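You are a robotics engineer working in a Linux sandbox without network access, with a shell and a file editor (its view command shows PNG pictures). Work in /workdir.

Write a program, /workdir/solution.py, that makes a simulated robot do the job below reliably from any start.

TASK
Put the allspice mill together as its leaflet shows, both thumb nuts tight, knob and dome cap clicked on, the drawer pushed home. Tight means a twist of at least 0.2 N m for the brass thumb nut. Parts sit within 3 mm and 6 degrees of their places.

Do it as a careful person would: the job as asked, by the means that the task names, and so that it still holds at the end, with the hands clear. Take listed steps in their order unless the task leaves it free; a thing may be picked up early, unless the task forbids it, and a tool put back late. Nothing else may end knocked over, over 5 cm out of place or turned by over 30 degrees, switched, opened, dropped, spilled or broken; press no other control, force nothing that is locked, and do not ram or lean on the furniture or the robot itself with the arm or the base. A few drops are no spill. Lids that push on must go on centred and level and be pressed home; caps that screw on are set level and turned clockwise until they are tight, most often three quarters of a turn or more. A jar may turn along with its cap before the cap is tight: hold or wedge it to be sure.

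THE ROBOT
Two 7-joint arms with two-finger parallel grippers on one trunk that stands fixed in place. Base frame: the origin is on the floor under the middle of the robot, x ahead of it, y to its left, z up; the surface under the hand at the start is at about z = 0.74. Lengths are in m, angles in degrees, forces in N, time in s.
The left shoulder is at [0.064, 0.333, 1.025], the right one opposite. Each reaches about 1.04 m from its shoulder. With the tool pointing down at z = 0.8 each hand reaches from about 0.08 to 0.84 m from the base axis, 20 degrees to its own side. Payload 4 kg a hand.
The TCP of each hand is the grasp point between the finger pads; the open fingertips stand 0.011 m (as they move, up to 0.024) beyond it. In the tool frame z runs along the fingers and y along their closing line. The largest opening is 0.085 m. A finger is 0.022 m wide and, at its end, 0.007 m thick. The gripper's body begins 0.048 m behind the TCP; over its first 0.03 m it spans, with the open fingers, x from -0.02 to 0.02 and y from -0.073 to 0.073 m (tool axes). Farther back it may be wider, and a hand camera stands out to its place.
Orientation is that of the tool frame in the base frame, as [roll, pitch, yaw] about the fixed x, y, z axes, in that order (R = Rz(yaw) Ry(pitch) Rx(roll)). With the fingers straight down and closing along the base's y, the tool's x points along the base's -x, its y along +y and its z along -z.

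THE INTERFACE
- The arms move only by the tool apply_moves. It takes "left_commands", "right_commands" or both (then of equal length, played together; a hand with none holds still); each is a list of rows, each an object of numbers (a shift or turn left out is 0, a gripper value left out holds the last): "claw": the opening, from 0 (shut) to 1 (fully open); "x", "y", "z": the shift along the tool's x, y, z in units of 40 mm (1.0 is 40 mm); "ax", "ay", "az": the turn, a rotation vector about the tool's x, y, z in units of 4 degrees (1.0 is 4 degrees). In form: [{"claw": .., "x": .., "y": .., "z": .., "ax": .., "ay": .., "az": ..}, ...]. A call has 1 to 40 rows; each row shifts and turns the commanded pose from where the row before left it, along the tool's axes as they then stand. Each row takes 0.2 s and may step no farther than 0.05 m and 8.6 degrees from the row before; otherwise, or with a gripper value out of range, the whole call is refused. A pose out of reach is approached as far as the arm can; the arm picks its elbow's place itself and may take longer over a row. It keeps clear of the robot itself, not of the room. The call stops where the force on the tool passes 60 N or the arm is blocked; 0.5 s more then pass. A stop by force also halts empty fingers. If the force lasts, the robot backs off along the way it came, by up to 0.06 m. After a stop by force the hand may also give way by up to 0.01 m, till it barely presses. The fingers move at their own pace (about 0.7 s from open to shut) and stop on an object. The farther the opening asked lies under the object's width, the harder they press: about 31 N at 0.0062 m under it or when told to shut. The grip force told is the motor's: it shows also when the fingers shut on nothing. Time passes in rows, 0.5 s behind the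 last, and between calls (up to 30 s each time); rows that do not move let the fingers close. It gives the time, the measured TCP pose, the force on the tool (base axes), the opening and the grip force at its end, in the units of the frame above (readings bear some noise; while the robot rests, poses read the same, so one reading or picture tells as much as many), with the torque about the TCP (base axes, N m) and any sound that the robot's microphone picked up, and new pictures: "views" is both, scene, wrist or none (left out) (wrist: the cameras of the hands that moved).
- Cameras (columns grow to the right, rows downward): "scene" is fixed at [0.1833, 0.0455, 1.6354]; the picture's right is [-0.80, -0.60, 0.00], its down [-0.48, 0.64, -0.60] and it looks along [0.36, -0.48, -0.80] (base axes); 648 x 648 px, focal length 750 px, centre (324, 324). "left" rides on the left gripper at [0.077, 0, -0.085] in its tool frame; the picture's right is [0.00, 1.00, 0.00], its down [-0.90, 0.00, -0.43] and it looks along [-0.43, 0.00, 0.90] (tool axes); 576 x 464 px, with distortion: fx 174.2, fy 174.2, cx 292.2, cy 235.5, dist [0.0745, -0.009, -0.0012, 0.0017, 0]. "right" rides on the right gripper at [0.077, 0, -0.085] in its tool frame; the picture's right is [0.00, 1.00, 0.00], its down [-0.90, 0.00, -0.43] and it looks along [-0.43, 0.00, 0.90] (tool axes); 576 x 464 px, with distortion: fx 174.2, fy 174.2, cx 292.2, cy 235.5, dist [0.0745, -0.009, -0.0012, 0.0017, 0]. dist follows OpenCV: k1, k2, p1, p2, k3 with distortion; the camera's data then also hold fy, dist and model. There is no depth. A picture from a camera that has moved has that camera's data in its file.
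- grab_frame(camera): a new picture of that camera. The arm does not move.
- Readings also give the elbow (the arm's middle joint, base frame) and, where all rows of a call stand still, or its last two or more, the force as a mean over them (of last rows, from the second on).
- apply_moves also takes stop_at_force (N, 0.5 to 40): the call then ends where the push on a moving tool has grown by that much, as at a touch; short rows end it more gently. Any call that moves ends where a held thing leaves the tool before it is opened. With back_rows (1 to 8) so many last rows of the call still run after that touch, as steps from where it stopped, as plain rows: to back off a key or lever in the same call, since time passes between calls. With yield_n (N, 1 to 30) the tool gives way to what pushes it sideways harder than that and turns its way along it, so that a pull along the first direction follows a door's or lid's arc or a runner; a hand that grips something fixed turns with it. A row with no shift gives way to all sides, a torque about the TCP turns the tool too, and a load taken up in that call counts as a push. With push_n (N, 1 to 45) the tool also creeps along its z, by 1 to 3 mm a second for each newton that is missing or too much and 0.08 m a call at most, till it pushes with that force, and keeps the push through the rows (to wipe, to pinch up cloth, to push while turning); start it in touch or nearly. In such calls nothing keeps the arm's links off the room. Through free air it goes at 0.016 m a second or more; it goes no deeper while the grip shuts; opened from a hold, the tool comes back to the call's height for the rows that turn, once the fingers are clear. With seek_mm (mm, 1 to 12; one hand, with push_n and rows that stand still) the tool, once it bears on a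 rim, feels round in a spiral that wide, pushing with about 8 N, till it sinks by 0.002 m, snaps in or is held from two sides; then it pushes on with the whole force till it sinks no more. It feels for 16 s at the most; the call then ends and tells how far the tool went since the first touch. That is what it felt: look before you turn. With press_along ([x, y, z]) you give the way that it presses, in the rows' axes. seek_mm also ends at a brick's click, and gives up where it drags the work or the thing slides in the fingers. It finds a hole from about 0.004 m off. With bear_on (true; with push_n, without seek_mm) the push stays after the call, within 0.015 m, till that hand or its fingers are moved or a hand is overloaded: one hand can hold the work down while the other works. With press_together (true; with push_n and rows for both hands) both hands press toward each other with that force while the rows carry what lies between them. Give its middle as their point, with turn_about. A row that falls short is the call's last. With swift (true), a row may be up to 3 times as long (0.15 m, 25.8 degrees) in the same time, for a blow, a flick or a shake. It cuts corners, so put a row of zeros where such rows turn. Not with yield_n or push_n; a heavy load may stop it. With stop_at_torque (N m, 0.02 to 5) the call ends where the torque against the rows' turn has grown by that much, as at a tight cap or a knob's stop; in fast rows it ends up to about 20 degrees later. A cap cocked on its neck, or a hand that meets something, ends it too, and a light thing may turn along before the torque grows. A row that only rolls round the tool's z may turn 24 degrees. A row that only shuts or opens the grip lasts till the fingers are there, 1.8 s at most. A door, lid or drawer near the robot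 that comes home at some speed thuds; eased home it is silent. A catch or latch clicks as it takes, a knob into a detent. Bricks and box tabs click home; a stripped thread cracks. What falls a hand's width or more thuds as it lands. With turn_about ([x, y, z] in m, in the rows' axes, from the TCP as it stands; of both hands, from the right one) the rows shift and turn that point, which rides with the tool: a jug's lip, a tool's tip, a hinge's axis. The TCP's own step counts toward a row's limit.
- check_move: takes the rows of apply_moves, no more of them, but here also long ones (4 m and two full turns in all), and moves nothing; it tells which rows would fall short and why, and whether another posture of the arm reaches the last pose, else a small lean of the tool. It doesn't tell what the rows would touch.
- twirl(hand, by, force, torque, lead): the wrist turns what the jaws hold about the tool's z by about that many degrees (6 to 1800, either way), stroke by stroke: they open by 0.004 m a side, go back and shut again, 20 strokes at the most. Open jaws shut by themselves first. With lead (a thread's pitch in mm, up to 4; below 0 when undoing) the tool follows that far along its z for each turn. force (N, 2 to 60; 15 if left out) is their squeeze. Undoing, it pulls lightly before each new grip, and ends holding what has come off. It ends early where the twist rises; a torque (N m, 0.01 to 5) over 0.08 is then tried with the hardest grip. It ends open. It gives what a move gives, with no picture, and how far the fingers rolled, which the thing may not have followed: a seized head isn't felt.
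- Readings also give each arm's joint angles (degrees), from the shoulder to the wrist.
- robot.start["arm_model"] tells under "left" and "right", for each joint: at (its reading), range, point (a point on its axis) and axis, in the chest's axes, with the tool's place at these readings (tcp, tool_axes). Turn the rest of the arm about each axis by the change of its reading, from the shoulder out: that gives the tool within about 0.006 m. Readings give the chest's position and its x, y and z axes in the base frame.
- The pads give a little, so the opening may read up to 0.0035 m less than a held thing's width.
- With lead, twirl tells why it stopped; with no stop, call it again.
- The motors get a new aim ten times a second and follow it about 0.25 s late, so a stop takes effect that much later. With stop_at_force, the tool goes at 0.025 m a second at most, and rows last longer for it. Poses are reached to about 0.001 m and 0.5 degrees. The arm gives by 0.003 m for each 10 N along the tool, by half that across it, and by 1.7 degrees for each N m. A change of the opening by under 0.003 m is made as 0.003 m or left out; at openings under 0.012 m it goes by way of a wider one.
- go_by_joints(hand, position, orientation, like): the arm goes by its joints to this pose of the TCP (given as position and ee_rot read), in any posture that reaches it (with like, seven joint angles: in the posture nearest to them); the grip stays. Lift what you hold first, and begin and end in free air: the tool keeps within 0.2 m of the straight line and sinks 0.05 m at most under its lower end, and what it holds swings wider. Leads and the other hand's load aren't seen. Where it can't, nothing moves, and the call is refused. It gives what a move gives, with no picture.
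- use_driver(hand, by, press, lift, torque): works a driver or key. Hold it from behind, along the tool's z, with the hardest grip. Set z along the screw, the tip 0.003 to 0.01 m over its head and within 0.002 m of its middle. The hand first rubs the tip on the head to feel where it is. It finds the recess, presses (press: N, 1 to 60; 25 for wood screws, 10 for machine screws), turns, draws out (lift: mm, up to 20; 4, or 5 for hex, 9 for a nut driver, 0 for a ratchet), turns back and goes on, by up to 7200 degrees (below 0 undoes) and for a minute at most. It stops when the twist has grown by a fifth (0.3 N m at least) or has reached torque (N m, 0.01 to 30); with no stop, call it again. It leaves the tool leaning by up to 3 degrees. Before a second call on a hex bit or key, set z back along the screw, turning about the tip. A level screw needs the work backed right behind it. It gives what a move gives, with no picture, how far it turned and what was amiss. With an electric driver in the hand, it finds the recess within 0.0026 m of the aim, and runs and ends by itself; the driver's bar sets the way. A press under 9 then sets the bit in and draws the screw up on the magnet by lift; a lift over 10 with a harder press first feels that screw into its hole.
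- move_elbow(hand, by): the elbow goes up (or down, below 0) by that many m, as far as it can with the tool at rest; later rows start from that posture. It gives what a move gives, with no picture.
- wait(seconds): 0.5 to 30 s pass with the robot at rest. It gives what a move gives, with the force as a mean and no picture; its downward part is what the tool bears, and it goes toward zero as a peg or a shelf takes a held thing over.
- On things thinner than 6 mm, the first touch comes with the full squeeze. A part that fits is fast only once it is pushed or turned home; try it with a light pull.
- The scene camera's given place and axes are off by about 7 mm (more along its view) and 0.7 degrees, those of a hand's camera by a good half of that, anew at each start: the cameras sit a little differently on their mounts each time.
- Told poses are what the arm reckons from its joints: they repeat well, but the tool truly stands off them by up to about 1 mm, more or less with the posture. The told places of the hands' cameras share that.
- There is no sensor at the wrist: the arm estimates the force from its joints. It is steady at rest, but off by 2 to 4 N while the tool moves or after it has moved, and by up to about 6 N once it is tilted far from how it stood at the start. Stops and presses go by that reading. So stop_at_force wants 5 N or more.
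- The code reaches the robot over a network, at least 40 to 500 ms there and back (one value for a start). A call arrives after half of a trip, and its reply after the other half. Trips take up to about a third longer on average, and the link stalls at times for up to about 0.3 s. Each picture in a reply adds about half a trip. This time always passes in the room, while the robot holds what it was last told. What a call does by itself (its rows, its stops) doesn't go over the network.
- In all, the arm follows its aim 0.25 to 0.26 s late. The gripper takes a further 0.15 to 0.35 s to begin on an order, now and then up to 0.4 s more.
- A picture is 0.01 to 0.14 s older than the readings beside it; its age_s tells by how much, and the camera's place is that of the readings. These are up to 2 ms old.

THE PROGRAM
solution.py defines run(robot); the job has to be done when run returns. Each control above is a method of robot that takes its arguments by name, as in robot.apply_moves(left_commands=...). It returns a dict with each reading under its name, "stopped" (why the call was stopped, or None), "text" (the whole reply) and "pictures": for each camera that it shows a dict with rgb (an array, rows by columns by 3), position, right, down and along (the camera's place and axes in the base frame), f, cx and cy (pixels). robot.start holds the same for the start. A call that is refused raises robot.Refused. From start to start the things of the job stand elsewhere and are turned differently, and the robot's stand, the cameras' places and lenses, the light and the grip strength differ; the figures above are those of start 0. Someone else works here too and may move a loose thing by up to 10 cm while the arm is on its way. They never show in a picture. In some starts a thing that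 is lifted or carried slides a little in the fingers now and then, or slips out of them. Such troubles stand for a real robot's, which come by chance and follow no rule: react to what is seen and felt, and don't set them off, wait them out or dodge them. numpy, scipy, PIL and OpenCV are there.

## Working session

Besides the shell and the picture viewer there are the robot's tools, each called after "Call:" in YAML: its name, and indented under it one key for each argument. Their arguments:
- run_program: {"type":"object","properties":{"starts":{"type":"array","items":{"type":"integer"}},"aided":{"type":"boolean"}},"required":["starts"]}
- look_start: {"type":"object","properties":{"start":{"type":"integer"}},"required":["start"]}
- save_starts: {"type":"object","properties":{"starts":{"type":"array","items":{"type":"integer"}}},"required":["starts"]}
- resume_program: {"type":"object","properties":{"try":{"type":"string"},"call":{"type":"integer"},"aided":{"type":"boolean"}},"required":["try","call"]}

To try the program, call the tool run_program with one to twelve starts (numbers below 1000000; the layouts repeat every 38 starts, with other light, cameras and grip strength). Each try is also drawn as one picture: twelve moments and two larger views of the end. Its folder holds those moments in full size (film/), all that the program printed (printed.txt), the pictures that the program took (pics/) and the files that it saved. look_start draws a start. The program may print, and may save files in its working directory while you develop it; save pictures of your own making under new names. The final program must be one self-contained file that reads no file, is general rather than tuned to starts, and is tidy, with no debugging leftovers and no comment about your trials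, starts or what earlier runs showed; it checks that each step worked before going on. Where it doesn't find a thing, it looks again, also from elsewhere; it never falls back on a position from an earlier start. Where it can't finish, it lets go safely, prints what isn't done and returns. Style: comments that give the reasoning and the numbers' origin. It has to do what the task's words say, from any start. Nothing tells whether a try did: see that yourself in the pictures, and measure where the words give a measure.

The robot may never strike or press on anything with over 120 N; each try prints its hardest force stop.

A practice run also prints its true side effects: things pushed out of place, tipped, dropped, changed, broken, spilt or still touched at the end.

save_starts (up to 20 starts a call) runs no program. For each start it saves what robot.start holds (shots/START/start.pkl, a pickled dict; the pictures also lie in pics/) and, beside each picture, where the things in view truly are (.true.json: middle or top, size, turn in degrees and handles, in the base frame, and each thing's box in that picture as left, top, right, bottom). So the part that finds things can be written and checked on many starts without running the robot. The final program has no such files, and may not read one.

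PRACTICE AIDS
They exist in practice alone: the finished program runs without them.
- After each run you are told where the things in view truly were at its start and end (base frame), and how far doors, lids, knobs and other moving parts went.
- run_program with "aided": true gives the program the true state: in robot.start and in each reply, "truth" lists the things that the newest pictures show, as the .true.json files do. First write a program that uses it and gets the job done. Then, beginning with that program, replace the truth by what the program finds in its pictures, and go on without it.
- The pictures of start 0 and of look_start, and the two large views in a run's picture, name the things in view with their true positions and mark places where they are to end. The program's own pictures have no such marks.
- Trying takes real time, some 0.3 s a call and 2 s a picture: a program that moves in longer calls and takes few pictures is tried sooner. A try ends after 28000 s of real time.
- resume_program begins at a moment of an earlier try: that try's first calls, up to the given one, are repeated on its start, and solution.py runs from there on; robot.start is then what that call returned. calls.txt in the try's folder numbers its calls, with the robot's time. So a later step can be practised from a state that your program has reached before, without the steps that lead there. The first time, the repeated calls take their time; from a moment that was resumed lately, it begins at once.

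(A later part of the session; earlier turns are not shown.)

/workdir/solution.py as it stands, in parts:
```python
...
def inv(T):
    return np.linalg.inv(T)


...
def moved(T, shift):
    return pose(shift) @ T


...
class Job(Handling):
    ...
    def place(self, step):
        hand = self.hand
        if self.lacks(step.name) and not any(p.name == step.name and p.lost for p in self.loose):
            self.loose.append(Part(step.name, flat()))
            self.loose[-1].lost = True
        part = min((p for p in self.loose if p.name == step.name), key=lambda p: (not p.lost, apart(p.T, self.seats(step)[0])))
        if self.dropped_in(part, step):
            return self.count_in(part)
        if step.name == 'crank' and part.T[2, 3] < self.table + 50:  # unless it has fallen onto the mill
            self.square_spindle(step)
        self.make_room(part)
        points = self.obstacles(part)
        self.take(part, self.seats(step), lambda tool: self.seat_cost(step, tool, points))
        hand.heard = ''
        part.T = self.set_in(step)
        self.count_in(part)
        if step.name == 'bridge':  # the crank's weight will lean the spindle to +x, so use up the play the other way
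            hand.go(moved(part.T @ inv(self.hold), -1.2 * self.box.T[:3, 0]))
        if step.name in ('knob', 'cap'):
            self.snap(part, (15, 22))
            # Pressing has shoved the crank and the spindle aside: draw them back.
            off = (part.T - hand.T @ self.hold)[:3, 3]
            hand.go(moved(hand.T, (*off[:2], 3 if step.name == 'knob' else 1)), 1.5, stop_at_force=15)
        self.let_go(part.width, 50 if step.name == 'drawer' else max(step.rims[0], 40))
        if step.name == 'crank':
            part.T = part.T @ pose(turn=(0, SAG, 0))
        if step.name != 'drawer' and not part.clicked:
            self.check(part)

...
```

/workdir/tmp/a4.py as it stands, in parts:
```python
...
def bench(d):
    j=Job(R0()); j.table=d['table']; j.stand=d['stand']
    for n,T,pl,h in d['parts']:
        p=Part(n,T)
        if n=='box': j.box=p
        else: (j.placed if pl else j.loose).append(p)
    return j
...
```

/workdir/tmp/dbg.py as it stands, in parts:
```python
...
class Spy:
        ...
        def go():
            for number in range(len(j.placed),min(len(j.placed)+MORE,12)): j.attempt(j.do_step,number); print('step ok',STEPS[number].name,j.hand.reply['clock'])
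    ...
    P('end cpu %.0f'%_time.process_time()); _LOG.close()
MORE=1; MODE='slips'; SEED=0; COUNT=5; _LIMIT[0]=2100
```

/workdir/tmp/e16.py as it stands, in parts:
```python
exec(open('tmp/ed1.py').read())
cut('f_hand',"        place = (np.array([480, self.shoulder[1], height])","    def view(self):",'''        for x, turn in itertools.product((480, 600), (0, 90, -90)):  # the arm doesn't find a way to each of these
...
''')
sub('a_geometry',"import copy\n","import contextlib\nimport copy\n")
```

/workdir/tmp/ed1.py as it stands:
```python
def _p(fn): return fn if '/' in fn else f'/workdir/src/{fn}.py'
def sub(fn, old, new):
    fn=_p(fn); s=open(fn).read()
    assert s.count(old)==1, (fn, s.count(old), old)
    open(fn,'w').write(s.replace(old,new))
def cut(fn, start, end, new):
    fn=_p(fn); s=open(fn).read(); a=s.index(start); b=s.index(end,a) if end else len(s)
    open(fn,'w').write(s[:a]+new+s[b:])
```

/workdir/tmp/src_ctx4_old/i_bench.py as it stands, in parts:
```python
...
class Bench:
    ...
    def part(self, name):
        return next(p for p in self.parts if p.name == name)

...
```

```bash
cd /workdir && cat src/g_recognise.py; tail -14 src/i_bench.py; cat tools/build.py; head -12 solution.py; cat tools/seq.py
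```

```text
# ---------------------------------------------------------------------------
# Telling the parts apart
# ---------------------------------------------------------------------------

TABLE = 740.0  # its stated height; the box's pictures give it more closely

# foot: above the table, where the part is laid out; levels: heights of its clearest edges; period: the turn after
# which it looks the same (0 if round); least: the merit under which a match is taken for something else (lower for
# parts with thin or faint edges); tints: as `tint` gives them, for brass also with the light mirrored in it.
Look = collections.namedtuple('Look', 'foot levels period least tints')
LOOKS = dict(
    box=Look(0, (67.5,), 180, 0.42, [(-0.70, 0.14, 0.05)]),
    burr=Look(0, (20,), 0, 0.38, [(-0.57, -0.01, 0.03)]),
    spindle=Look(5, (11,), 0, 0.24, [(-0.31, -0.01, 0.07)]),
    hopper=Look(0, (46,), 0, 0.42, [(-0.96, 0.38, -0.30)]),
    bridge=Look(23, (7.7,), 180, 0.55, [(-0.64, -0.17, 0.28)]),
    nut=Look(0, (13.7,), 0, 0.53, [(-0.17, 0.10, -0.58), (0.1, 0.0, -0.3), (0.3, -0.15, 0.05)]),
    bush=Look(0, (20,), 0, 0.43, [(-0.26, 0.12, -0.53), (0.0, 0.0, -0.3)]),
    ring=Look(0, (13.7,), 0, 0.45, [(-0.81, 0.66, 0.10)]),
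    crank=Look(0, (4.5, 13.7), 360, 0.34, [(-0.05, -0.09, 0.18)]),
    cap=Look(0, (13.7,), 0, 0.52, [(-1.07, -0.05, 0.13)]),
    knob=Look(0, (20,), 0, 0.55, [(-0.75, 0.16, 0.01)]),
    drawer=Look(0, (39,), 180, 0.40, [(-0.75, 0.15, -0.14)]),
)
TINT_SPREAD = np.array([0.2, 0.06, 0.12])
BORED = 'nut', 'bush', 'ring', 'crank'  # they show a dark hole from above


def hole_mark(views, name, T):
    """How much darker the middle of a part's top is than the rest; a hole gives 0.5 or more."""
    shape = SHAPES[name]
    r, z = (7, 13.7) if name == 'crank' else (0.72 * shape.radius, shape.height + 0.1)
    return contrast(views, shape, T, [(r, 0, z), (-r, 0, z), (0, r, z), (0, -r, z)], [(0, 0, z)])


def off_tint(name, outlines, T):
    """A cost, 0.4 at most, for how far a thing's colour lies from the part's."""
    if T[2, 3] > TABLE + 50:  # on the mill; the tints hold against the pale wood only
        return 0.1
    return min(0.03 * np.mean(((tint(outlines, T) - LOOKS[name].tints) / TINT_SPREAD) ** 2, axis=1).min(), 0.4)


def recognise(views, name, T, reach=3.0, hidden_by=()):
    """Fit a part near T. Gives how surely it is that part, from its edges, colour and marks, and its pose."""
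    shape, look = SHAPES[name], LOOKS[name]
    outlines = best_outlines(views, shape, T, hidden_by)
    T, merit = fit_upright(outlines, T, reach, 4 if look.period else 0)
    if not merit:
        return 0.0, T
    merit -= off_tint(name, outlines, T)
    seen_in = [o.view for o in outlines]
    if name in (*BORED, 'cap', 'knob') and (hole := hole_mark(seen_in, name, T)) is not None:
        merit -= np.clip(0.45 - hole if name in BORED else hole - 0.3, 0, 0.3)
    if name == 'drawer':  # its brass knob is yellower than what lies to either side of it
        knob = contrast(seen_in, shape, T, [(x, -45, 31.5) for x in (-3, 0, 3)], [(x, -45, 31) for x in around(20)], 1)
        merit -= np.clip(0.3 - (knob or 0), 0, 0.3)
    return merit, T


def opening_mark(views, T):
    """How much darker the middle of the box's -y wall is than its sides: over 0.1 at the opening, about 0 at the back."""
    walls, middle = ([(x, -57.8, z) for x in xs for z in (18, 26)] for xs in ((-48, -38, 38, 48), (-12, 0, 12)))
    mark = contrast(views, SHAPES['box'], T, walls, middle)
    return 0.08 if mark is None else mark


def lug_turn(views, T):
    """The burr's pose, turned to its two small lugs: they are less yellow than the table on either side of them."""
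    a, marks = np.radians(np.arange(360)), np.zeros(360)
    tops = np.array([np.c_[r * np.cos(a), r * np.sin(a), 6.2 + 0 * a] for r in (21.5, 22.8)])
    for outline in best_outlines(views, SHAPES['burr'], T, count=6):
        view = outline.view
        uv = view.project(apply(T, tops))
        yellow = (np.log(sample(view.rgb.astype(np.float32), uv) + 25) @ CHANNELS[1]).mean(axis=0)
        yellow = ndimage.uniform_filter1d(yellow, 9, mode='wrap')
        unseen = Shape(cylinder(20.7, 0, 20.5)).hides(tops[0], apply(inv(T), view.camera[:3, 3]))
        unseen = ndimage.maximum_filter1d(unseen | (sample(view.free, uv, cv2.INTER_NEAREST)[0] == 0), 29, mode='wrap')
        left, right = (np.roll(yellow, side) - yellow for side in around(14))  # a lug is 16 degrees wide
        marks += (np.minimum(left, right) + np.abs(left - right) / 4) * ~unseen / outline.scale ** 2
    return T @ flat(yaw=wrap(np.argmax(ndimage.gaussian_filter1d(marks[:180] + marks[180:], 2, mode='wrap')), 180))


def sightings(plan, name, table):
    """Places in the plan where the part may be, with their merits, the likeliest first."""
    look, found = LOOKS[name], []
    count = 3 if name in ('box', 'hopper', 'bridge', 'drawer') else 10  # little else looks like the large parts
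    for _, T in plan.candidates(SHAPES[name], table + look.foot, look.levels, look.period, count):
        found.append(recognise(plan.views, name, T))
        if name == 'drawer':  # its rim looks the same from either end
            found.append(recognise(plan.views, name, T @ flat(0, 20.5, 0, 180), 6))
    return sorted((f for f in found if f[0] >= look.least), key=lambda f: -f[0])


# The poses in which a part comes to rest on a flat top. The second is a quarter turn from upright.
UPRIGHT, LYING, UPTURNED = (pose(turn=(0, turn, 0)) for turn in (0, -90, 180))
RESTS = {name: [UPRIGHT, LYING, UPTURNED] for name in ROUND} | dict(
    burr=[UPRIGHT, LYING @ flat(yaw=90), UPTURNED],  # with its lugs to the sides
    spindle=[UPRIGHT, pose(turn=(0, -95, 0))],  # on its cone's rim and its tip
    hopper=[UPRIGHT, LYING],  # these three are alike from above and below
    ring=[UPRIGHT, LYING],
    bridge=[UPRIGHT],
    box=[UPRIGHT],
    crank=[UPRIGHT, LYING, pose(turn=(0, 184, 0)), *[pose(turn=(turn, 0, 0)) for turn in (90, -90)]],
    drawer=[flat(yaw=90), pose(turn=(-90, 0, 0)), UPTURNED, *[pose(turn=(0, turn, 0)) for turn in (90, -90)]])
LONG = dict(spindle=80, bridge=30, crank=30, drawer=30)  # they often lie with one end on something, as steeply as this


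def rough_poses(views, name, place, floor, rest, reach, steepest):
    """A part's poses in one rest near a place, one for each coarse turn and lean, with their rough scores and headings."""
    shape, long = SHAPES[name], name in LONG
    shifts = np.insert(grid(*[(reach, 2 + 2 * long)] * 2), 2, 0, axis=1)
    turns = name not in ROUND or abs(rest[2, 2]) < 0.5

    def laid(lean, yaw):
        T = flat(*place, 0, yaw) @ pose(turn=(0, lean, 0)) @ rest @ pose(-shape.middle)
        return moved(T, (floor - apply(T, shape.points)[:, 2].min()) * UP)

    for lean, yaw in itertools.product(grid((steepest * turns, 10 if long else 15))[:, 0], range(0, 360 if turns else 1, 30)):
        outlines = [o for o in best_outlines(views, shape, laid(lean, yaw), count=3) if len(o.points) >= 8]
        if outlines:
            yaws = yaw + grid((12 * turns, 6 if long else 10))[:, 0]
            scores = np.array([match(outlines, laid(lean, finer), shifts) for finer in yaws])
            i, j = np.unravel_index(scores.argmax(), scores.shape)
            yield scores[i, j], moved(laid(lean, yaws[i]), shifts[j]), yaws[i], turns, floor


def locate(views, name, place, floors, reach, known=(), leaning=False):
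    """Fit a part near a place, in any pose in which it can rest on one of the floors. Gives its merit and pose.

    All poses are tried roughly first, a long part's in pictures of half the size; the best are then fitted closely."""
    shape, long, tries, others = SHAPES[name], name in LONG, [], []
    shrunk, steepest = [view.shrunk(1 + long) for view in views], LONG.get(name, 75 * leaning)
    for floor, rest in itertools.product(floors, RESTS[name]):
        around_it = Block(*[around(10)] * 3).corners() + (*place, floor + (30 if name == 'spindle' else 14))
        open_views = [view for view in shrunk if hidden(around_it, view.camera[:3, 3], known).mean() < 0.6]
        found = sorted(rough_poses(open_views, name, place, floor, rest, reach, steepest), key=lambda f: -f[0])
        tries, others = tries + found[:1], others + found[1:]
    best = 0.0, 0.0, flat(*place, floors[0])
    for _, T, yaw, turns, floor in tries + sorted(others, key=lambda f: -f[0])[:8]:
        outlines, leans = best_outlines(views, shape, T, known, 3), long or leaning
        spread = (3, 3, 0.5 + 3 * leans, 3 * leans * turns, (2 + 4 * leans) * turns, 10 * turns)
        search = (2, 2, 2 * leans, 0, 4 * leans * turns, 4 * turns)
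        T, merit = fit(outlines, T, spread, search, flat(*apply(T, shape.middle), yaw))
        if merit:
            points = apply(T, shape.points)
            gaps = [points[:, 2] - floors[0]] + [other.distance(apply(inv(P), points)) for other, P in known]
            sunk = max(-np.min(gaps) - 1.5, 0)  # into the table or another thing, which cannot be
            merit = merit * (1 - off_tint(name, outlines, T)) - sunk / 20
            # A match counts for more the more edges it explains: an upturned nut also has all that an upright one has.
            weight = np.sqrt(np.mean([len(o.points) * o.spacing for o in outlines]))
            best = max(best, ((merit - 0.1) * weight, merit, T), key=lambda b: b[0])
    return best[1:]


def without(view, *fields):
    """The view without the edges that run the same way as those in one of these edge fields."""
    way = view.field / (norm(view.field) + 1e-3)[..., None]
    explained = np.max([np.sum(way * field, axis=2) for field in fields], axis=0)
    return view.but(field=view.field * np.clip(1 - 1.5 * explained, 0, 1)[..., None])


def without_known(view, known):
    """The view without the edges of the known things."""
    field = np.zeros_like(view.field)
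    for shape, T in known:
        uv, normals = with_normals(*Outline(view, shape, T, [k for k in known if k[1] is not T]).draw(T))
        for (u, v), value in zip(uv, doubled(normals)):
            cv2.circle(field, (round(u), round(v)), 2, value.tolist(), -1)
    return without(view, field)


def without_old(view, earlier, table, taken):
    """The view without the edges that an earlier picture from its place shows, to within a pixel.

    `taken` are the points of things that stood in the earlier picture, and have been moved since."""
    old = earlier.field.copy()
    for points in taken:
        hull = cv2.convexHull(earlier.project(points).astype(np.int32))
        cv2.polylines(cv2.fillConvexPoly(old, hull, 0), [hull], True, 0, 4)
    ground = np.insert(grid((200, 50), (200, 50)) + view.camera[:2, 3], 2, table, axis=1)
    warp = cv2.findHomography(earlier.project(ground), view.project(ground))[0]
    old = cv2.warpPerspective(old, warp, view.free.shape[::-1])
    return without(view, *[np.roll(old, shift, (0, 1)) for shift in grid((1, 1), (1, 1))])


def new_things(views, region, z, radius, count):
    """The places in a region at which most of the views' edges fall together on the plane z, within this radius."""
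    plan = Plan([view.but(rgb=norm(view.field) ** 2) for view in views], region)
    edges, total = 0, 0.01
    for strength, weight in plan.layers(z):
        edges, total = edges + strength * weight, total + weight
    edges = cv2.GaussianBlur(edges / total, None, 0.7 * radius / CELL)
    j, i = np.nonzero((edges == ndimage.maximum_filter(edges, int(radius) + 1)) & (edges > 0.1 * edges.max()))
    return [plan.origin + CELL * np.array([i[k], j[k]]) for k in np.argsort(-edges[j, i])[:count]]


def stereo_points(a, b, table, known):
    """Points above the table, from two views that were taken side by side at the same height.

    Laid on the table's plane, the two pictures differ only by a shift along the line between the cameras,
    and the shift grows with a point's height."""
    eye, other = a.camera[:3, 3], b.camera[:3, 3]
    frame = flat(eye[0], eye[1], table, np.degrees(np.arctan2(*(other - eye)[1::-1])))
    xs, ys = np.meshgrid(np.arange(-560, 480, CELL), np.arange(-480, 480, CELL))
    ground = apply(frame, np.dstack([xs, ys, 0 * xs]))
    pictures, free = [], []
    for view in (a, b):
        uv = view.project(ground)
        pictures.append(np.uint8(np.log(sample(view.rgb, uv) + 25.0) * 100 - 320))
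        mask = view.free.copy()
        for points in known:  # with 4 pixels around them
            hull = cv2.convexHull(view.project(points).astype(np.int32))
            cv2.polylines(cv2.fillConvexPoly(mask, hull, 0), [hull], True, 0, 9)
        free.append(sample(mask, uv, cv2.INTER_NEAREST) * (apply(inv(view.camera), ground)[..., 2] > 100))
    # 92 cells of shift are a height of about 220 mm.
    matcher = cv2.StereoSGBM_create(-4, 96, 5, P1=300, P2=2400, disp12MaxDiff=1, preFilterCap=31,
                                    uniquenessRatio=15, speckleWindowSize=60, speckleRange=2)
    shift = matcher.compute(*pictures) / 16
    sharp = np.abs(cv2.Scharr(pictures[0], cv2.CV_32F, 1, 0, scale=1 / 32)).max(axis=2) > 4  # more than wood grain
    j, i = np.nonzero((shift > 1) & sharp & (free[0] > 0))
    both = free[1][j, (i - shift[j, i]).astype(int)] > 0
    ground, shift = ground[j[both], i[both]], shift[j[both], i[both]] * CELL
    return ground + (shift / (shift + norm(other - eye)))[:, None] * (eye - ground)


def relief(views, table, known=()):
    """The tops of all that stands on the table, one point for each 5 mm square; `known` are things to leave out."""
    clouds = [stereo_points(a, b, table, known) for a, b in zip(views, views[1:]) if 60 < apart(a.camera, b.camera) < 130]
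    low, high = np.array([*BENCH, (table + 8, table + 240)]).T + [(50, -50, 0), (50, 150, 0)]
    votes = np.zeros(np.int32((high - low) / 5) + 1, np.uint8)
    for points in clouds:
        votes[tuple(np.int32((points[((points > low) & (points < high)).all(axis=1)] - low) / 5).T)] += 1
    # A mismatch is a small patch, or is seen in one pair only: keep the larger ones in which several pairs agree.
    patches, count = ndimage.label(votes, np.ones((3, 3, 3)))
    size, agreed = (np.bincount(patches[votes > n], minlength=count + 1) for n in (0, 1))
    real = (size >= 40) & (agreed >= 3)
    tops = (real[patches] * (np.arange(votes.shape[2]) + 1)).max(axis=2)
    i, j = np.nonzero(tops)
    return low + 5 * np.c_[i + 0.5, j + 0.5, tops[i, j] - 0.5]
            raise Astray("the box isn't where it was")
        near = apart(part.T, goal) < 60
        if not (near and self.examine(part, goal) or any(self.examine(part, T) for T in [*self.leads(part), *[goal] * (not near)])):
            raise Astray(f"the {part.name} isn't to be found")
        part.lost = False

    def open_places(self, part, keep_off=()):
        """Places among the laid-out parts, well within reach, where a part can be set down: the openest and nearest first."""
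        points = np.vstack([self.obstacles(part), *keep_off])[:, :2]
        area = cv2.convexHull(np.float32([p.T[:2, 3] for p in self.laid_out]))
        places = [p for p in part.T[:2, 3] + grid((600, 25), (600, 25))
                  if cv2.pointPolygonTest(area, p.tolist(), True) > -40
                  and self.hand.spare(tool_pose((*p, self.table + 100), 0)) > 40]
        return sorted(places, key=lambda p: norm(p - part.T[:2, 3]) / 20 - min(norm(points - p).min(), part.shape.radius + 60))
import glob,sys
def source(extra=()):
    return ''.join(open(f).read() for f in sorted(glob.glob('/workdir/src/[a-y]_*.py'))+list(extra))
if __name__=='__main__':
    open('/workdir/mill.py','w').write(source())
    if len(sys.argv)>1: open('/workdir/solution.py','w').write(source(sys.argv[1:]))
import collections
import contextlib
import copy
import functools
import itertools

import cv2
import numpy as np
from scipy import ndimage
from scipy.spatial.transform import Rotation

cv2.setNumThreads(1)
# the tool's places at the pictures of an unaided run (sweeps collapsed)
import json,glob,sys,numpy as np
out=[]
for f in sorted(glob.glob(f'/workdir/runs/{sys.argv[1]}/pics/*_right.json'),key=lambda f:int(f.split('/')[-1].split('_')[0]))[1:]:
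    j=json.load(open(f)); A=np.array([j['right'],j['down'],j['along']]).T; x=-0.9*A[:,1]-0.43*A[:,2]; z=-0.43*A[:,1]+0.9*A[:,2]
    p=(np.array(j['position'])-0.077*x+0.085*z)*1000
    if abs(p[2]-990)<2.5 and z[2]<-0.99:
        if out and out[-1].startswith('S'): out[-1]='S%d'%(int(out[-1][1:])+1)
        else: out.append('S1')
    else: out.append(f"{f.split('/')[-1][:3]}({p[0]:.0f},{p[1]:.0f},{p[2]:.0f}{'' if z[2]>-2 and z[2]<-0.99 else ' t%.0f'%np.degrees(np.arccos(-z[2]))})")
print(' '.join(out))
```

```bash
cd /workdir && for s in 210 214 217 218 223 211; do echo "== $s"; python3 tools/seq.py 036_start$s; done; cat tools/pm.py
```

```text
== 210
S20 029(624,-401,924) 031(636,-393,924) 032(625,-381,925) 034(583,-580,826) 040(625,-392,871) 046(624,-391,877) 048(715,-199,895) 053(625,-392,947) 061(625,-393,930) 062(468,-318,854) 067(624,-393,999) 075(626,-394,974) 076(659,-164,843) 081(625,-391,967) 091(625,-391,940) 092(629,-510,821) 099(630,-510,822) 101(607,-554,801) 102(677,-524,833) 103(626,-534,811) S20 129(695,-566,801) 131(708,-561,799) 132(700,-547,801) 133(698,-557,822) 138(631,-443,924) 143(630,-443,933) 145(630,-443,928) 210(630,-443,928) 211(631,-443,929) 212(690,-695,823 t11) 217(620,-341,926 t10) 222(620,-341,936 t11) 223(620,-340,929) 286(620,-340,929) 287(620,-340,929) 288(608,-154,828) 293(625,-392,973) 301(623,-391,948) 302(653,-595,819) 307(626,-391,964) 312(623,-393,938) 313(623,-392,956) 320(391,-422,822) 325(624,-391,966) 330(624,-392,955) 331(463,-405,828) 335(632,-462,967) 337(632,-463,966) 338(632,-463,966) 346(629,-464,946) S1 352(686,-512,822) 357(624,-391,969) 364(623,-393,962) 365(633,-464,967) 369(632,-463,967) 370(632,-463,967) 371(512,-189,835 t20) 375(493,-404,795 t20) 382(541,-399,842 t20) 388(503,-403,851 t20)
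== 214
S20 029(436,-247,923) 031(446,-234,924) 032(431,-228,924) 034(596,-554,824) 040(435,-237,870) 047(435,-237,878) 048(764,-249,894 t11) 053(435,-237,947 t11) 062(435,-236,931 t10) 063(637,-142,852) 068(434,-236,997) 076(435,-238,972) 077(709,-214,841) 082(436,-236,965) 092(434,-238,938) 093(669,-430,820) 098(476,-205,924) 104(476,-205,932) 105(476,-205,928) 173(475,-204,928) 174(475,-204,939) 175(795,-700,822 t20) 180(391,-269,926 t20) 185(392,-268,936 t20) 186(395,-269,928) 251(394,-270,928) 252(394,-270,928) 253(909,-165,831 t41) 257(426,-226,975 t40) 264(426,-226,948 t40) 265(407,-454,818) 271(407,-453,819) 272(382,-497,803) 274(455,-469,804) 275(408,-443,804) S20 298(403,-402,802) 299(456,-400,806) 300(407,-383,814) 301(407,-392,819) 306(433,-236,965) 311(433,-236,939) 312(434,-237,954) 323(612,-687,819) 327(433,-237,966) 332(434,-237,953) 333(754,-520,827 t11) 338(492,-189,965 t11) 339(491,-191,966 t11) 340(491,-191,966 t11) 341(460,-191,991 t11) 351(489,-190,948 t13) S1 358(665,-557,823) 362(435,-235,966) 370(436,-235,962) 371(490,-191,966) 372(566,-466,833) 377(514,-338,793) 383(483,-299,844) 389(507,-329,858)
== 217
S20 029(699,-419,924) 031(710,-410,924) 032(700,-399,923) 034(737,-553,825 t11) 040(700,-408,871 t11) 046(700,-408,879 t11) 047(730,-248,893) 053(701,-409,947) 060(701,-408,930) 061(436,-248,854) 066(700,-409,999) 074(700,-410,973) 075(668,-223,843) 080(699,-409,964) 091(700,-409,940) 092(539,-475,820) 099(538,-473,821) 100(516,-518,800) 101(548,-476,801) 103(540,-463,806) S20 128(459,-503,801) 130(475,-497,801) 131(468,-484,800) 132(467,-493,820) 137(691,-459,924) 143(691,-459,933) 144(690,-460,927) 205(691,-460,929) 206(691,-459,940) 207(670,-628,820) 212(709,-358,924) 217(709,-358,932) 218(708,-358,928) 278(709,-358,928) 279(709,-358,940) 280(885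,-151,830 t30) 284(694,-409,975 t30) 293(694,-407,951 t31) 294(555,-528,819) 298(700,-410,965) 304(699,-410,937) 305(700,-409,955) 312(488,-598,819) 316(701,-407,964) 322(700,-410,955) 323(674,-549,827) 327(687,-480,964) 328(687,-481,965) 329(686,-480,965) 337(686,-481,945) S1 345(717,-690,823 t11) 349(702,-409,968 t11) 356(701,-411,963 t11) 357(688,-480,965) 358(544,-272,835 t20) 363(569,-385,793 t20) 369(619,-393,842 t20) 375(579,-386,851 t21)
== 218
S20 029(657,-358,923) 031(668,-348,924) 032(656,-338,924) 034(670,-516,820) 040(470,-542,821) 046(470,-541,819) 047(659,-348,883) 055(659,-406,886) 056(657,-396,924) 058(668,-407,924) 059(655,-417,924) S20 086(659,-362,923) 088(671,-372,924) 089(658,-382,924) 090(524,-474,826) 095(661,-370,870) 101(661,-370,878) 102(712,-163,894) 107(661,-371,945) 114(661,-371,927) 115(495,-181,855) 120(661,-372,998) 128(660,-373,973) 129(656,-128,842) 134(661,-373,964) 144(661,-372,939) 145(560,-538,820) 149(655,-424,924) 155(653,-424,933) 156(654,-423,928) 222(653,-422,928) 223(654,-422,939) 224(653,-578,820) 228(668,-320,924) 235(666,-321,933) 236(666,-320,928) 299(666,-320,928) 300(667,-319,939) 301(573,-81,828) 305(661,-371,973) 312(659,-372,948) 313(595,-641,820) 317(659,-373,964) 322(659,-373,938) 323(659,-373,955) 331(471,-542,820) 335(660,-372,966) 340(659,-371,954) 341(422,-428,826) 346(650,-441,965) 347(651,-442,964) 348(651,-442,964) 356(648,-446,944) 357(594,-582,821) 362(661,-371,967) 369(660,-372,961) 370(651,-443,964) 374(651,-444,966) 375(651,-443,966) 376(485,-279,834 t20) 380(529,-355,792 t20) 390(578,-362,840 t20) 396(539,-357,851 t20)
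== 223
S20 029(442,-443,922) 031(457,-436,923) 032(448,-423,925) 034(740,-394,825) 042(739,-394,824) 044(745,-454,814) 045(680,-389,815) 047(754,-336,814) S20 073(673,-384,814) 075(686,-375,814) 076(675,-365,814) 077(675,-374,825) 082(446,-433,871) 089(445,-433,878) 090(755,-133,893 t11) 095(445,-431,947 t11) 102(447,-433,930 t11) 103(587,-303,853) 108(446,-433,998) 116(446,-434,971) 117(700,-96,840) 122(446,-434,964) 134(447,-435,939) 135(703,-465,819) 139(432,-383,925) 145(432,-384,933) 146(432,-384,927) 211(432,-382,928) 212(433,-382,928) 213(736,-313,820) 217(458,-483,924) 223(459,-484,933) 224(459,-483,928) 291(460,-482,928) 292(459,-482,927) 293(780,-224,830 t11) 298(448,-431,975 t11) 304(449,-432,949 t11) 305(675,-234,818) 309(446,-433,963) 317(445,-434,936) 318(446,-433,953) 325(674,-596,818) 329(446,-432,964) 337(446,-431,954) 338(653,-302,826) 342(428,-363,965) 343(428,-364,965) 344(428,-363,965) 353(425,-363,945) 354(625,-421,821) 358(478,-431,955) 359(438,-450,995) 360(466,-436,995) 361(447,-411,995) 362(447,-423,963) 363(456,-435,963) 364(442,-442,963) S20 387(749,-466,878) 388(761,-458,801) 389(750,-447,884) 399(699,-484,820 t35) 400(712,-446,802) 403(710,-448,800) 404(677,-466,801) 405(702,-460,801) 407(706,-474,823) 411(446,-433,967) S1 421(445,-431,962) 422(429,-363,966) 423(497,-113,833) 428(574,-399,792) 434(525,-413,842) 440(561,-404,859)
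== 211
S20 031(500,-364,924) 033(512,-355,924) 034(500,-345,924) 036(664,-448,825) 042(501,-355,871) 049(501,-355,878) 050(730,-133,895 t11) 055(501,-354,946 t11) 063(501,-353,929 t11) 064(395,-201,854) 069(502,-355,998) 077(501,-354,973) 078(679,-92,843) 083(501,-355,966) 095(501,-356,940) 096(565,-237,820) 101(553,-363,923) 107(553,-363,933) 108(553,-363,928) 175(552,-362,928) 176(552,-361,940) 177(553,-491,822) 182(451,-347,924) 188(451,-349,933) 190(451,-347,928) 254(450,-349,929) 255(450,-349,928) 256(690,-215,828) 260(501,-354,973) 267(500,-355,947) 268(691,-530,818) 272(501,-354,965) 278(500,-354,938) 279(500,-355,954) 286(465,-585,825) 291(501,-353,971) 296(500,-354,959) 297(837,-488,826 t20) 301(573,-367,965 t20) 303(570,-367,965 t21) 304(568,-364,965 t20) 312(568,-364,947 t21) S1 320(745,-240,822) 324(501,-354,968) 331(502,-355,963) 332(572,-365,964) 337(571,-364,967) 338(571,-365,966) 339(709,-320,834) 343(481,-482,793) 349(489,-434,843) 356(483,-471,857)
# montage of a run's hand pictures: pm.py folder cols n n n ...
import sys,cv2,json,numpy as np
f,cols=sys.argv[1],int(sys.argv[2]); ims=[]
for n in sys.argv[3:]:
    p=f'/workdir/runs/{f}/pics/{int(n):03d}_right'; im=cv2.imread(p+'.png'); j=json.load(open(p+'.json'))
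    im=(255*(im/255.)**0.75).astype(np.uint8)
    im=cv2.resize(im,(1280//cols,1280//cols*464//576),interpolation=cv2.INTER_AREA)
    cv2.putText(im,f"{n} {np.round(np.array(j['position'])*1000)}",(3,14),0,0.45,(0,255,255),1,cv2.LINE_AA); ims.append(im)
while len(ims)%cols: ims.append(ims[0]*0)
cv2.imwrite('/workdir/tmp/m.png',np.vstack([np.hstack(ims[i:i+cols]) for i in range(0,len(ims),cols)]))
```

```bash
cd /workdir && python3 - <<'E'
import cv2,json,numpy as np
ims=[]
for f,ns in (('210',(92,99,133)),('217',(92,99,132)),('214',(265,271,301)),('223',(34,42,77)),('223',(354,358,388)),('223',(400,404,407))):
    for n in ns:
        im=cv2.imread(f'/workdir/runs/036_start{f}/pics/{n:03d}_right.png')[40:360,128:448]; im=cv2.resize(im,(240,240),interpolation=cv2.INTER_AREA)
        cv2.putText(im,f'{f} #{n}',(3,14),0,0.5,(255,0,0),1,cv2.LINE_AA); ims.append(im)
cv2.imwrite('tmp/m.png',np.vstack([np.hstack(ims[i:i+6]) for i in range(0,18,6)]))
E
for s in 210:70:80 217:70:80 214:240:250 223:28:42; do IFS=: read a b c <<<$s; sed -n "${b},${c}p" runs/036_start$a/calls.txt | awk '{printf "%s:%s ",$1,$2}'; echo; done
```

```text
70:186.6 71:189.7 72:191.4 73:192.8 74:194.3 75:195.5 76:200.3 77:203.1 78:207.6 79:212.1 80:225.2 
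70:179.1 71:182.1 72:184.9 73:186.6 74:187.8 75:189.0 76:190.0 77:192.5 78:195.2 79:199.5 80:203.8 
240:586.1 241:588.3 242:591.2 243:593.4 244:595.6 245:597.9 246:600.1 247:602.3 248:604.6 249:606.8 250:609.3 
28:90.3 29:91.6 30:92.6 31:98.9 32:102.5 33:106.9 34:111.2 35:121.5 36:123.5 37:125.4 38:127.6 39:129.7 40:131.9 41:134.0 42:136.2 
```

View /workdir/tmp/m.png

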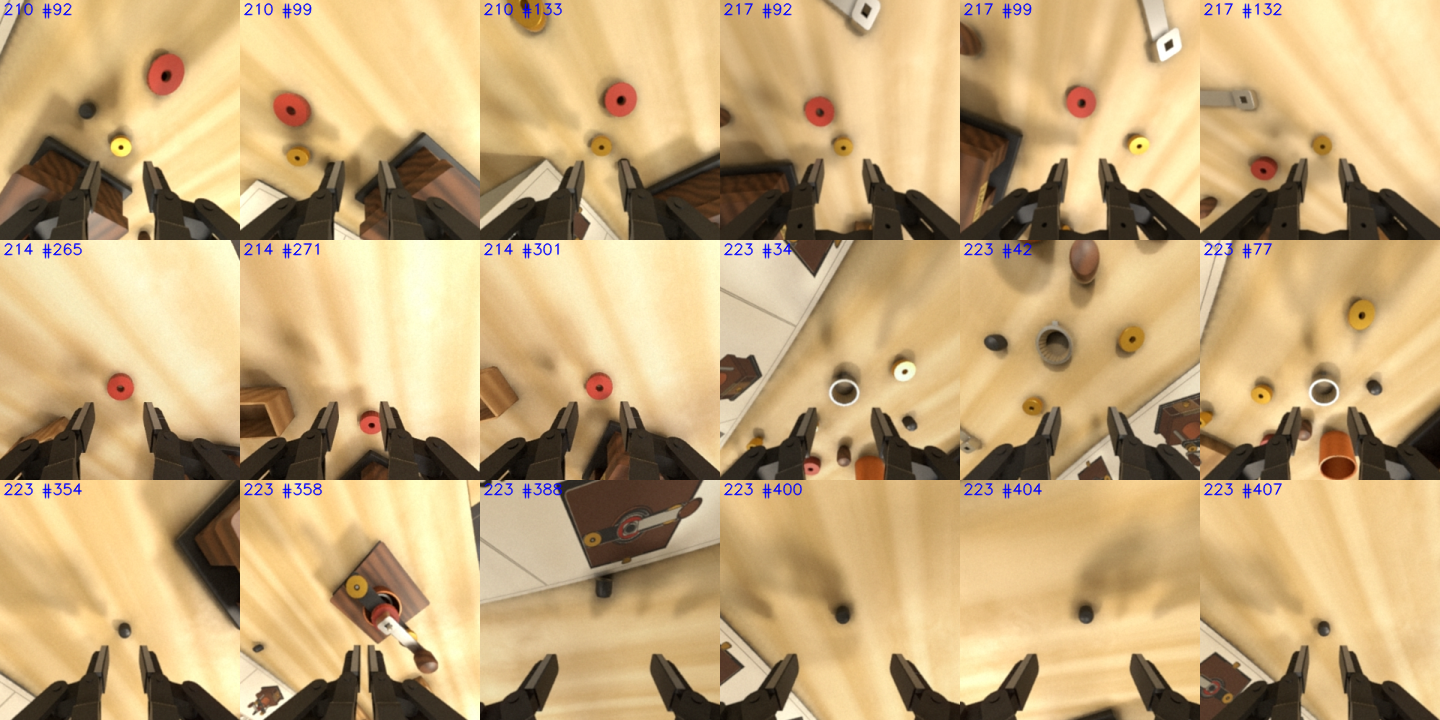

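```bash
cd /workdir && export OMP_NUM_THREADS=1 OPENBLAS_NUM_THREADS=1 && cp -r src tmp/src_036 && python3 - <<'E'
exec(open('tmp/ed1.py').read())
sub('k_job',"""        if step.name == 'bridge':  # the crank's weight will lean the spindle to +x, so use up the play the other way
            hand.go(moved(part.T @ inv(self.hold), -1.2 * self.box.T[:3, 0]))
""","""        if step.name == 'bridge':  # the crank's weight will lean the spindle to +x, so use up the play the other way
            hand.go(moved(hand.T, -2.3 * self.box.T[:3, 0]), 0.8)  # 1 mm of play, and the arm's lag and give
""")
sub('a_geometry',"import collections\n",'''"""Put the allspice mill together, with the right hand.

The hand camera surveys the bench. Parts are found, and measured again on the table, in the hand and on the mill,
by fitting their shapes to the edges in its pictures. Each is set in under a light push, feeling for its hole if
need be, and is checked before the next. A part that has been moved or has fallen is sought and set upright.
"""
import collections
''')
E
sed -i "s/^MORE=1; MODE='slips'; SEED=0; COUNT=5; _LIMIT\[0\]=2100/MORE=1; MODE='slips'; SEED=1; COUNT=4; _LIMIT[0]=2000/" tmp/dbg.py; tail -1 tmp/dbg.py; python3 tools/build.py tmp/dbg.py && python3 -c "import solution" && awk 'length>130 && FNR<2240 {print FNR": "$0}' solution.py | head -3
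```

```text
MORE=1; MODE='slips'; SEED=1; COUNT=4; _LIMIT[0]=2000
1468:         if not (near and self.examine(part, goal) or any(self.examine(part, T) for T in [*self.leads(part), *[goal] * (not near)])):
2230: _N={'walnut mill box':'box','ring burr':'burr','burr spindle':'spindle','copper hopper':'hopper','iron bridge':'bridge','brass bush':'bush','red grind ring':'ring','steel crank':'crank','catch drawer':'drawer','brass thumb nut':'nut','black dome cap':'cap','walnut crank knob':'knob'}
```

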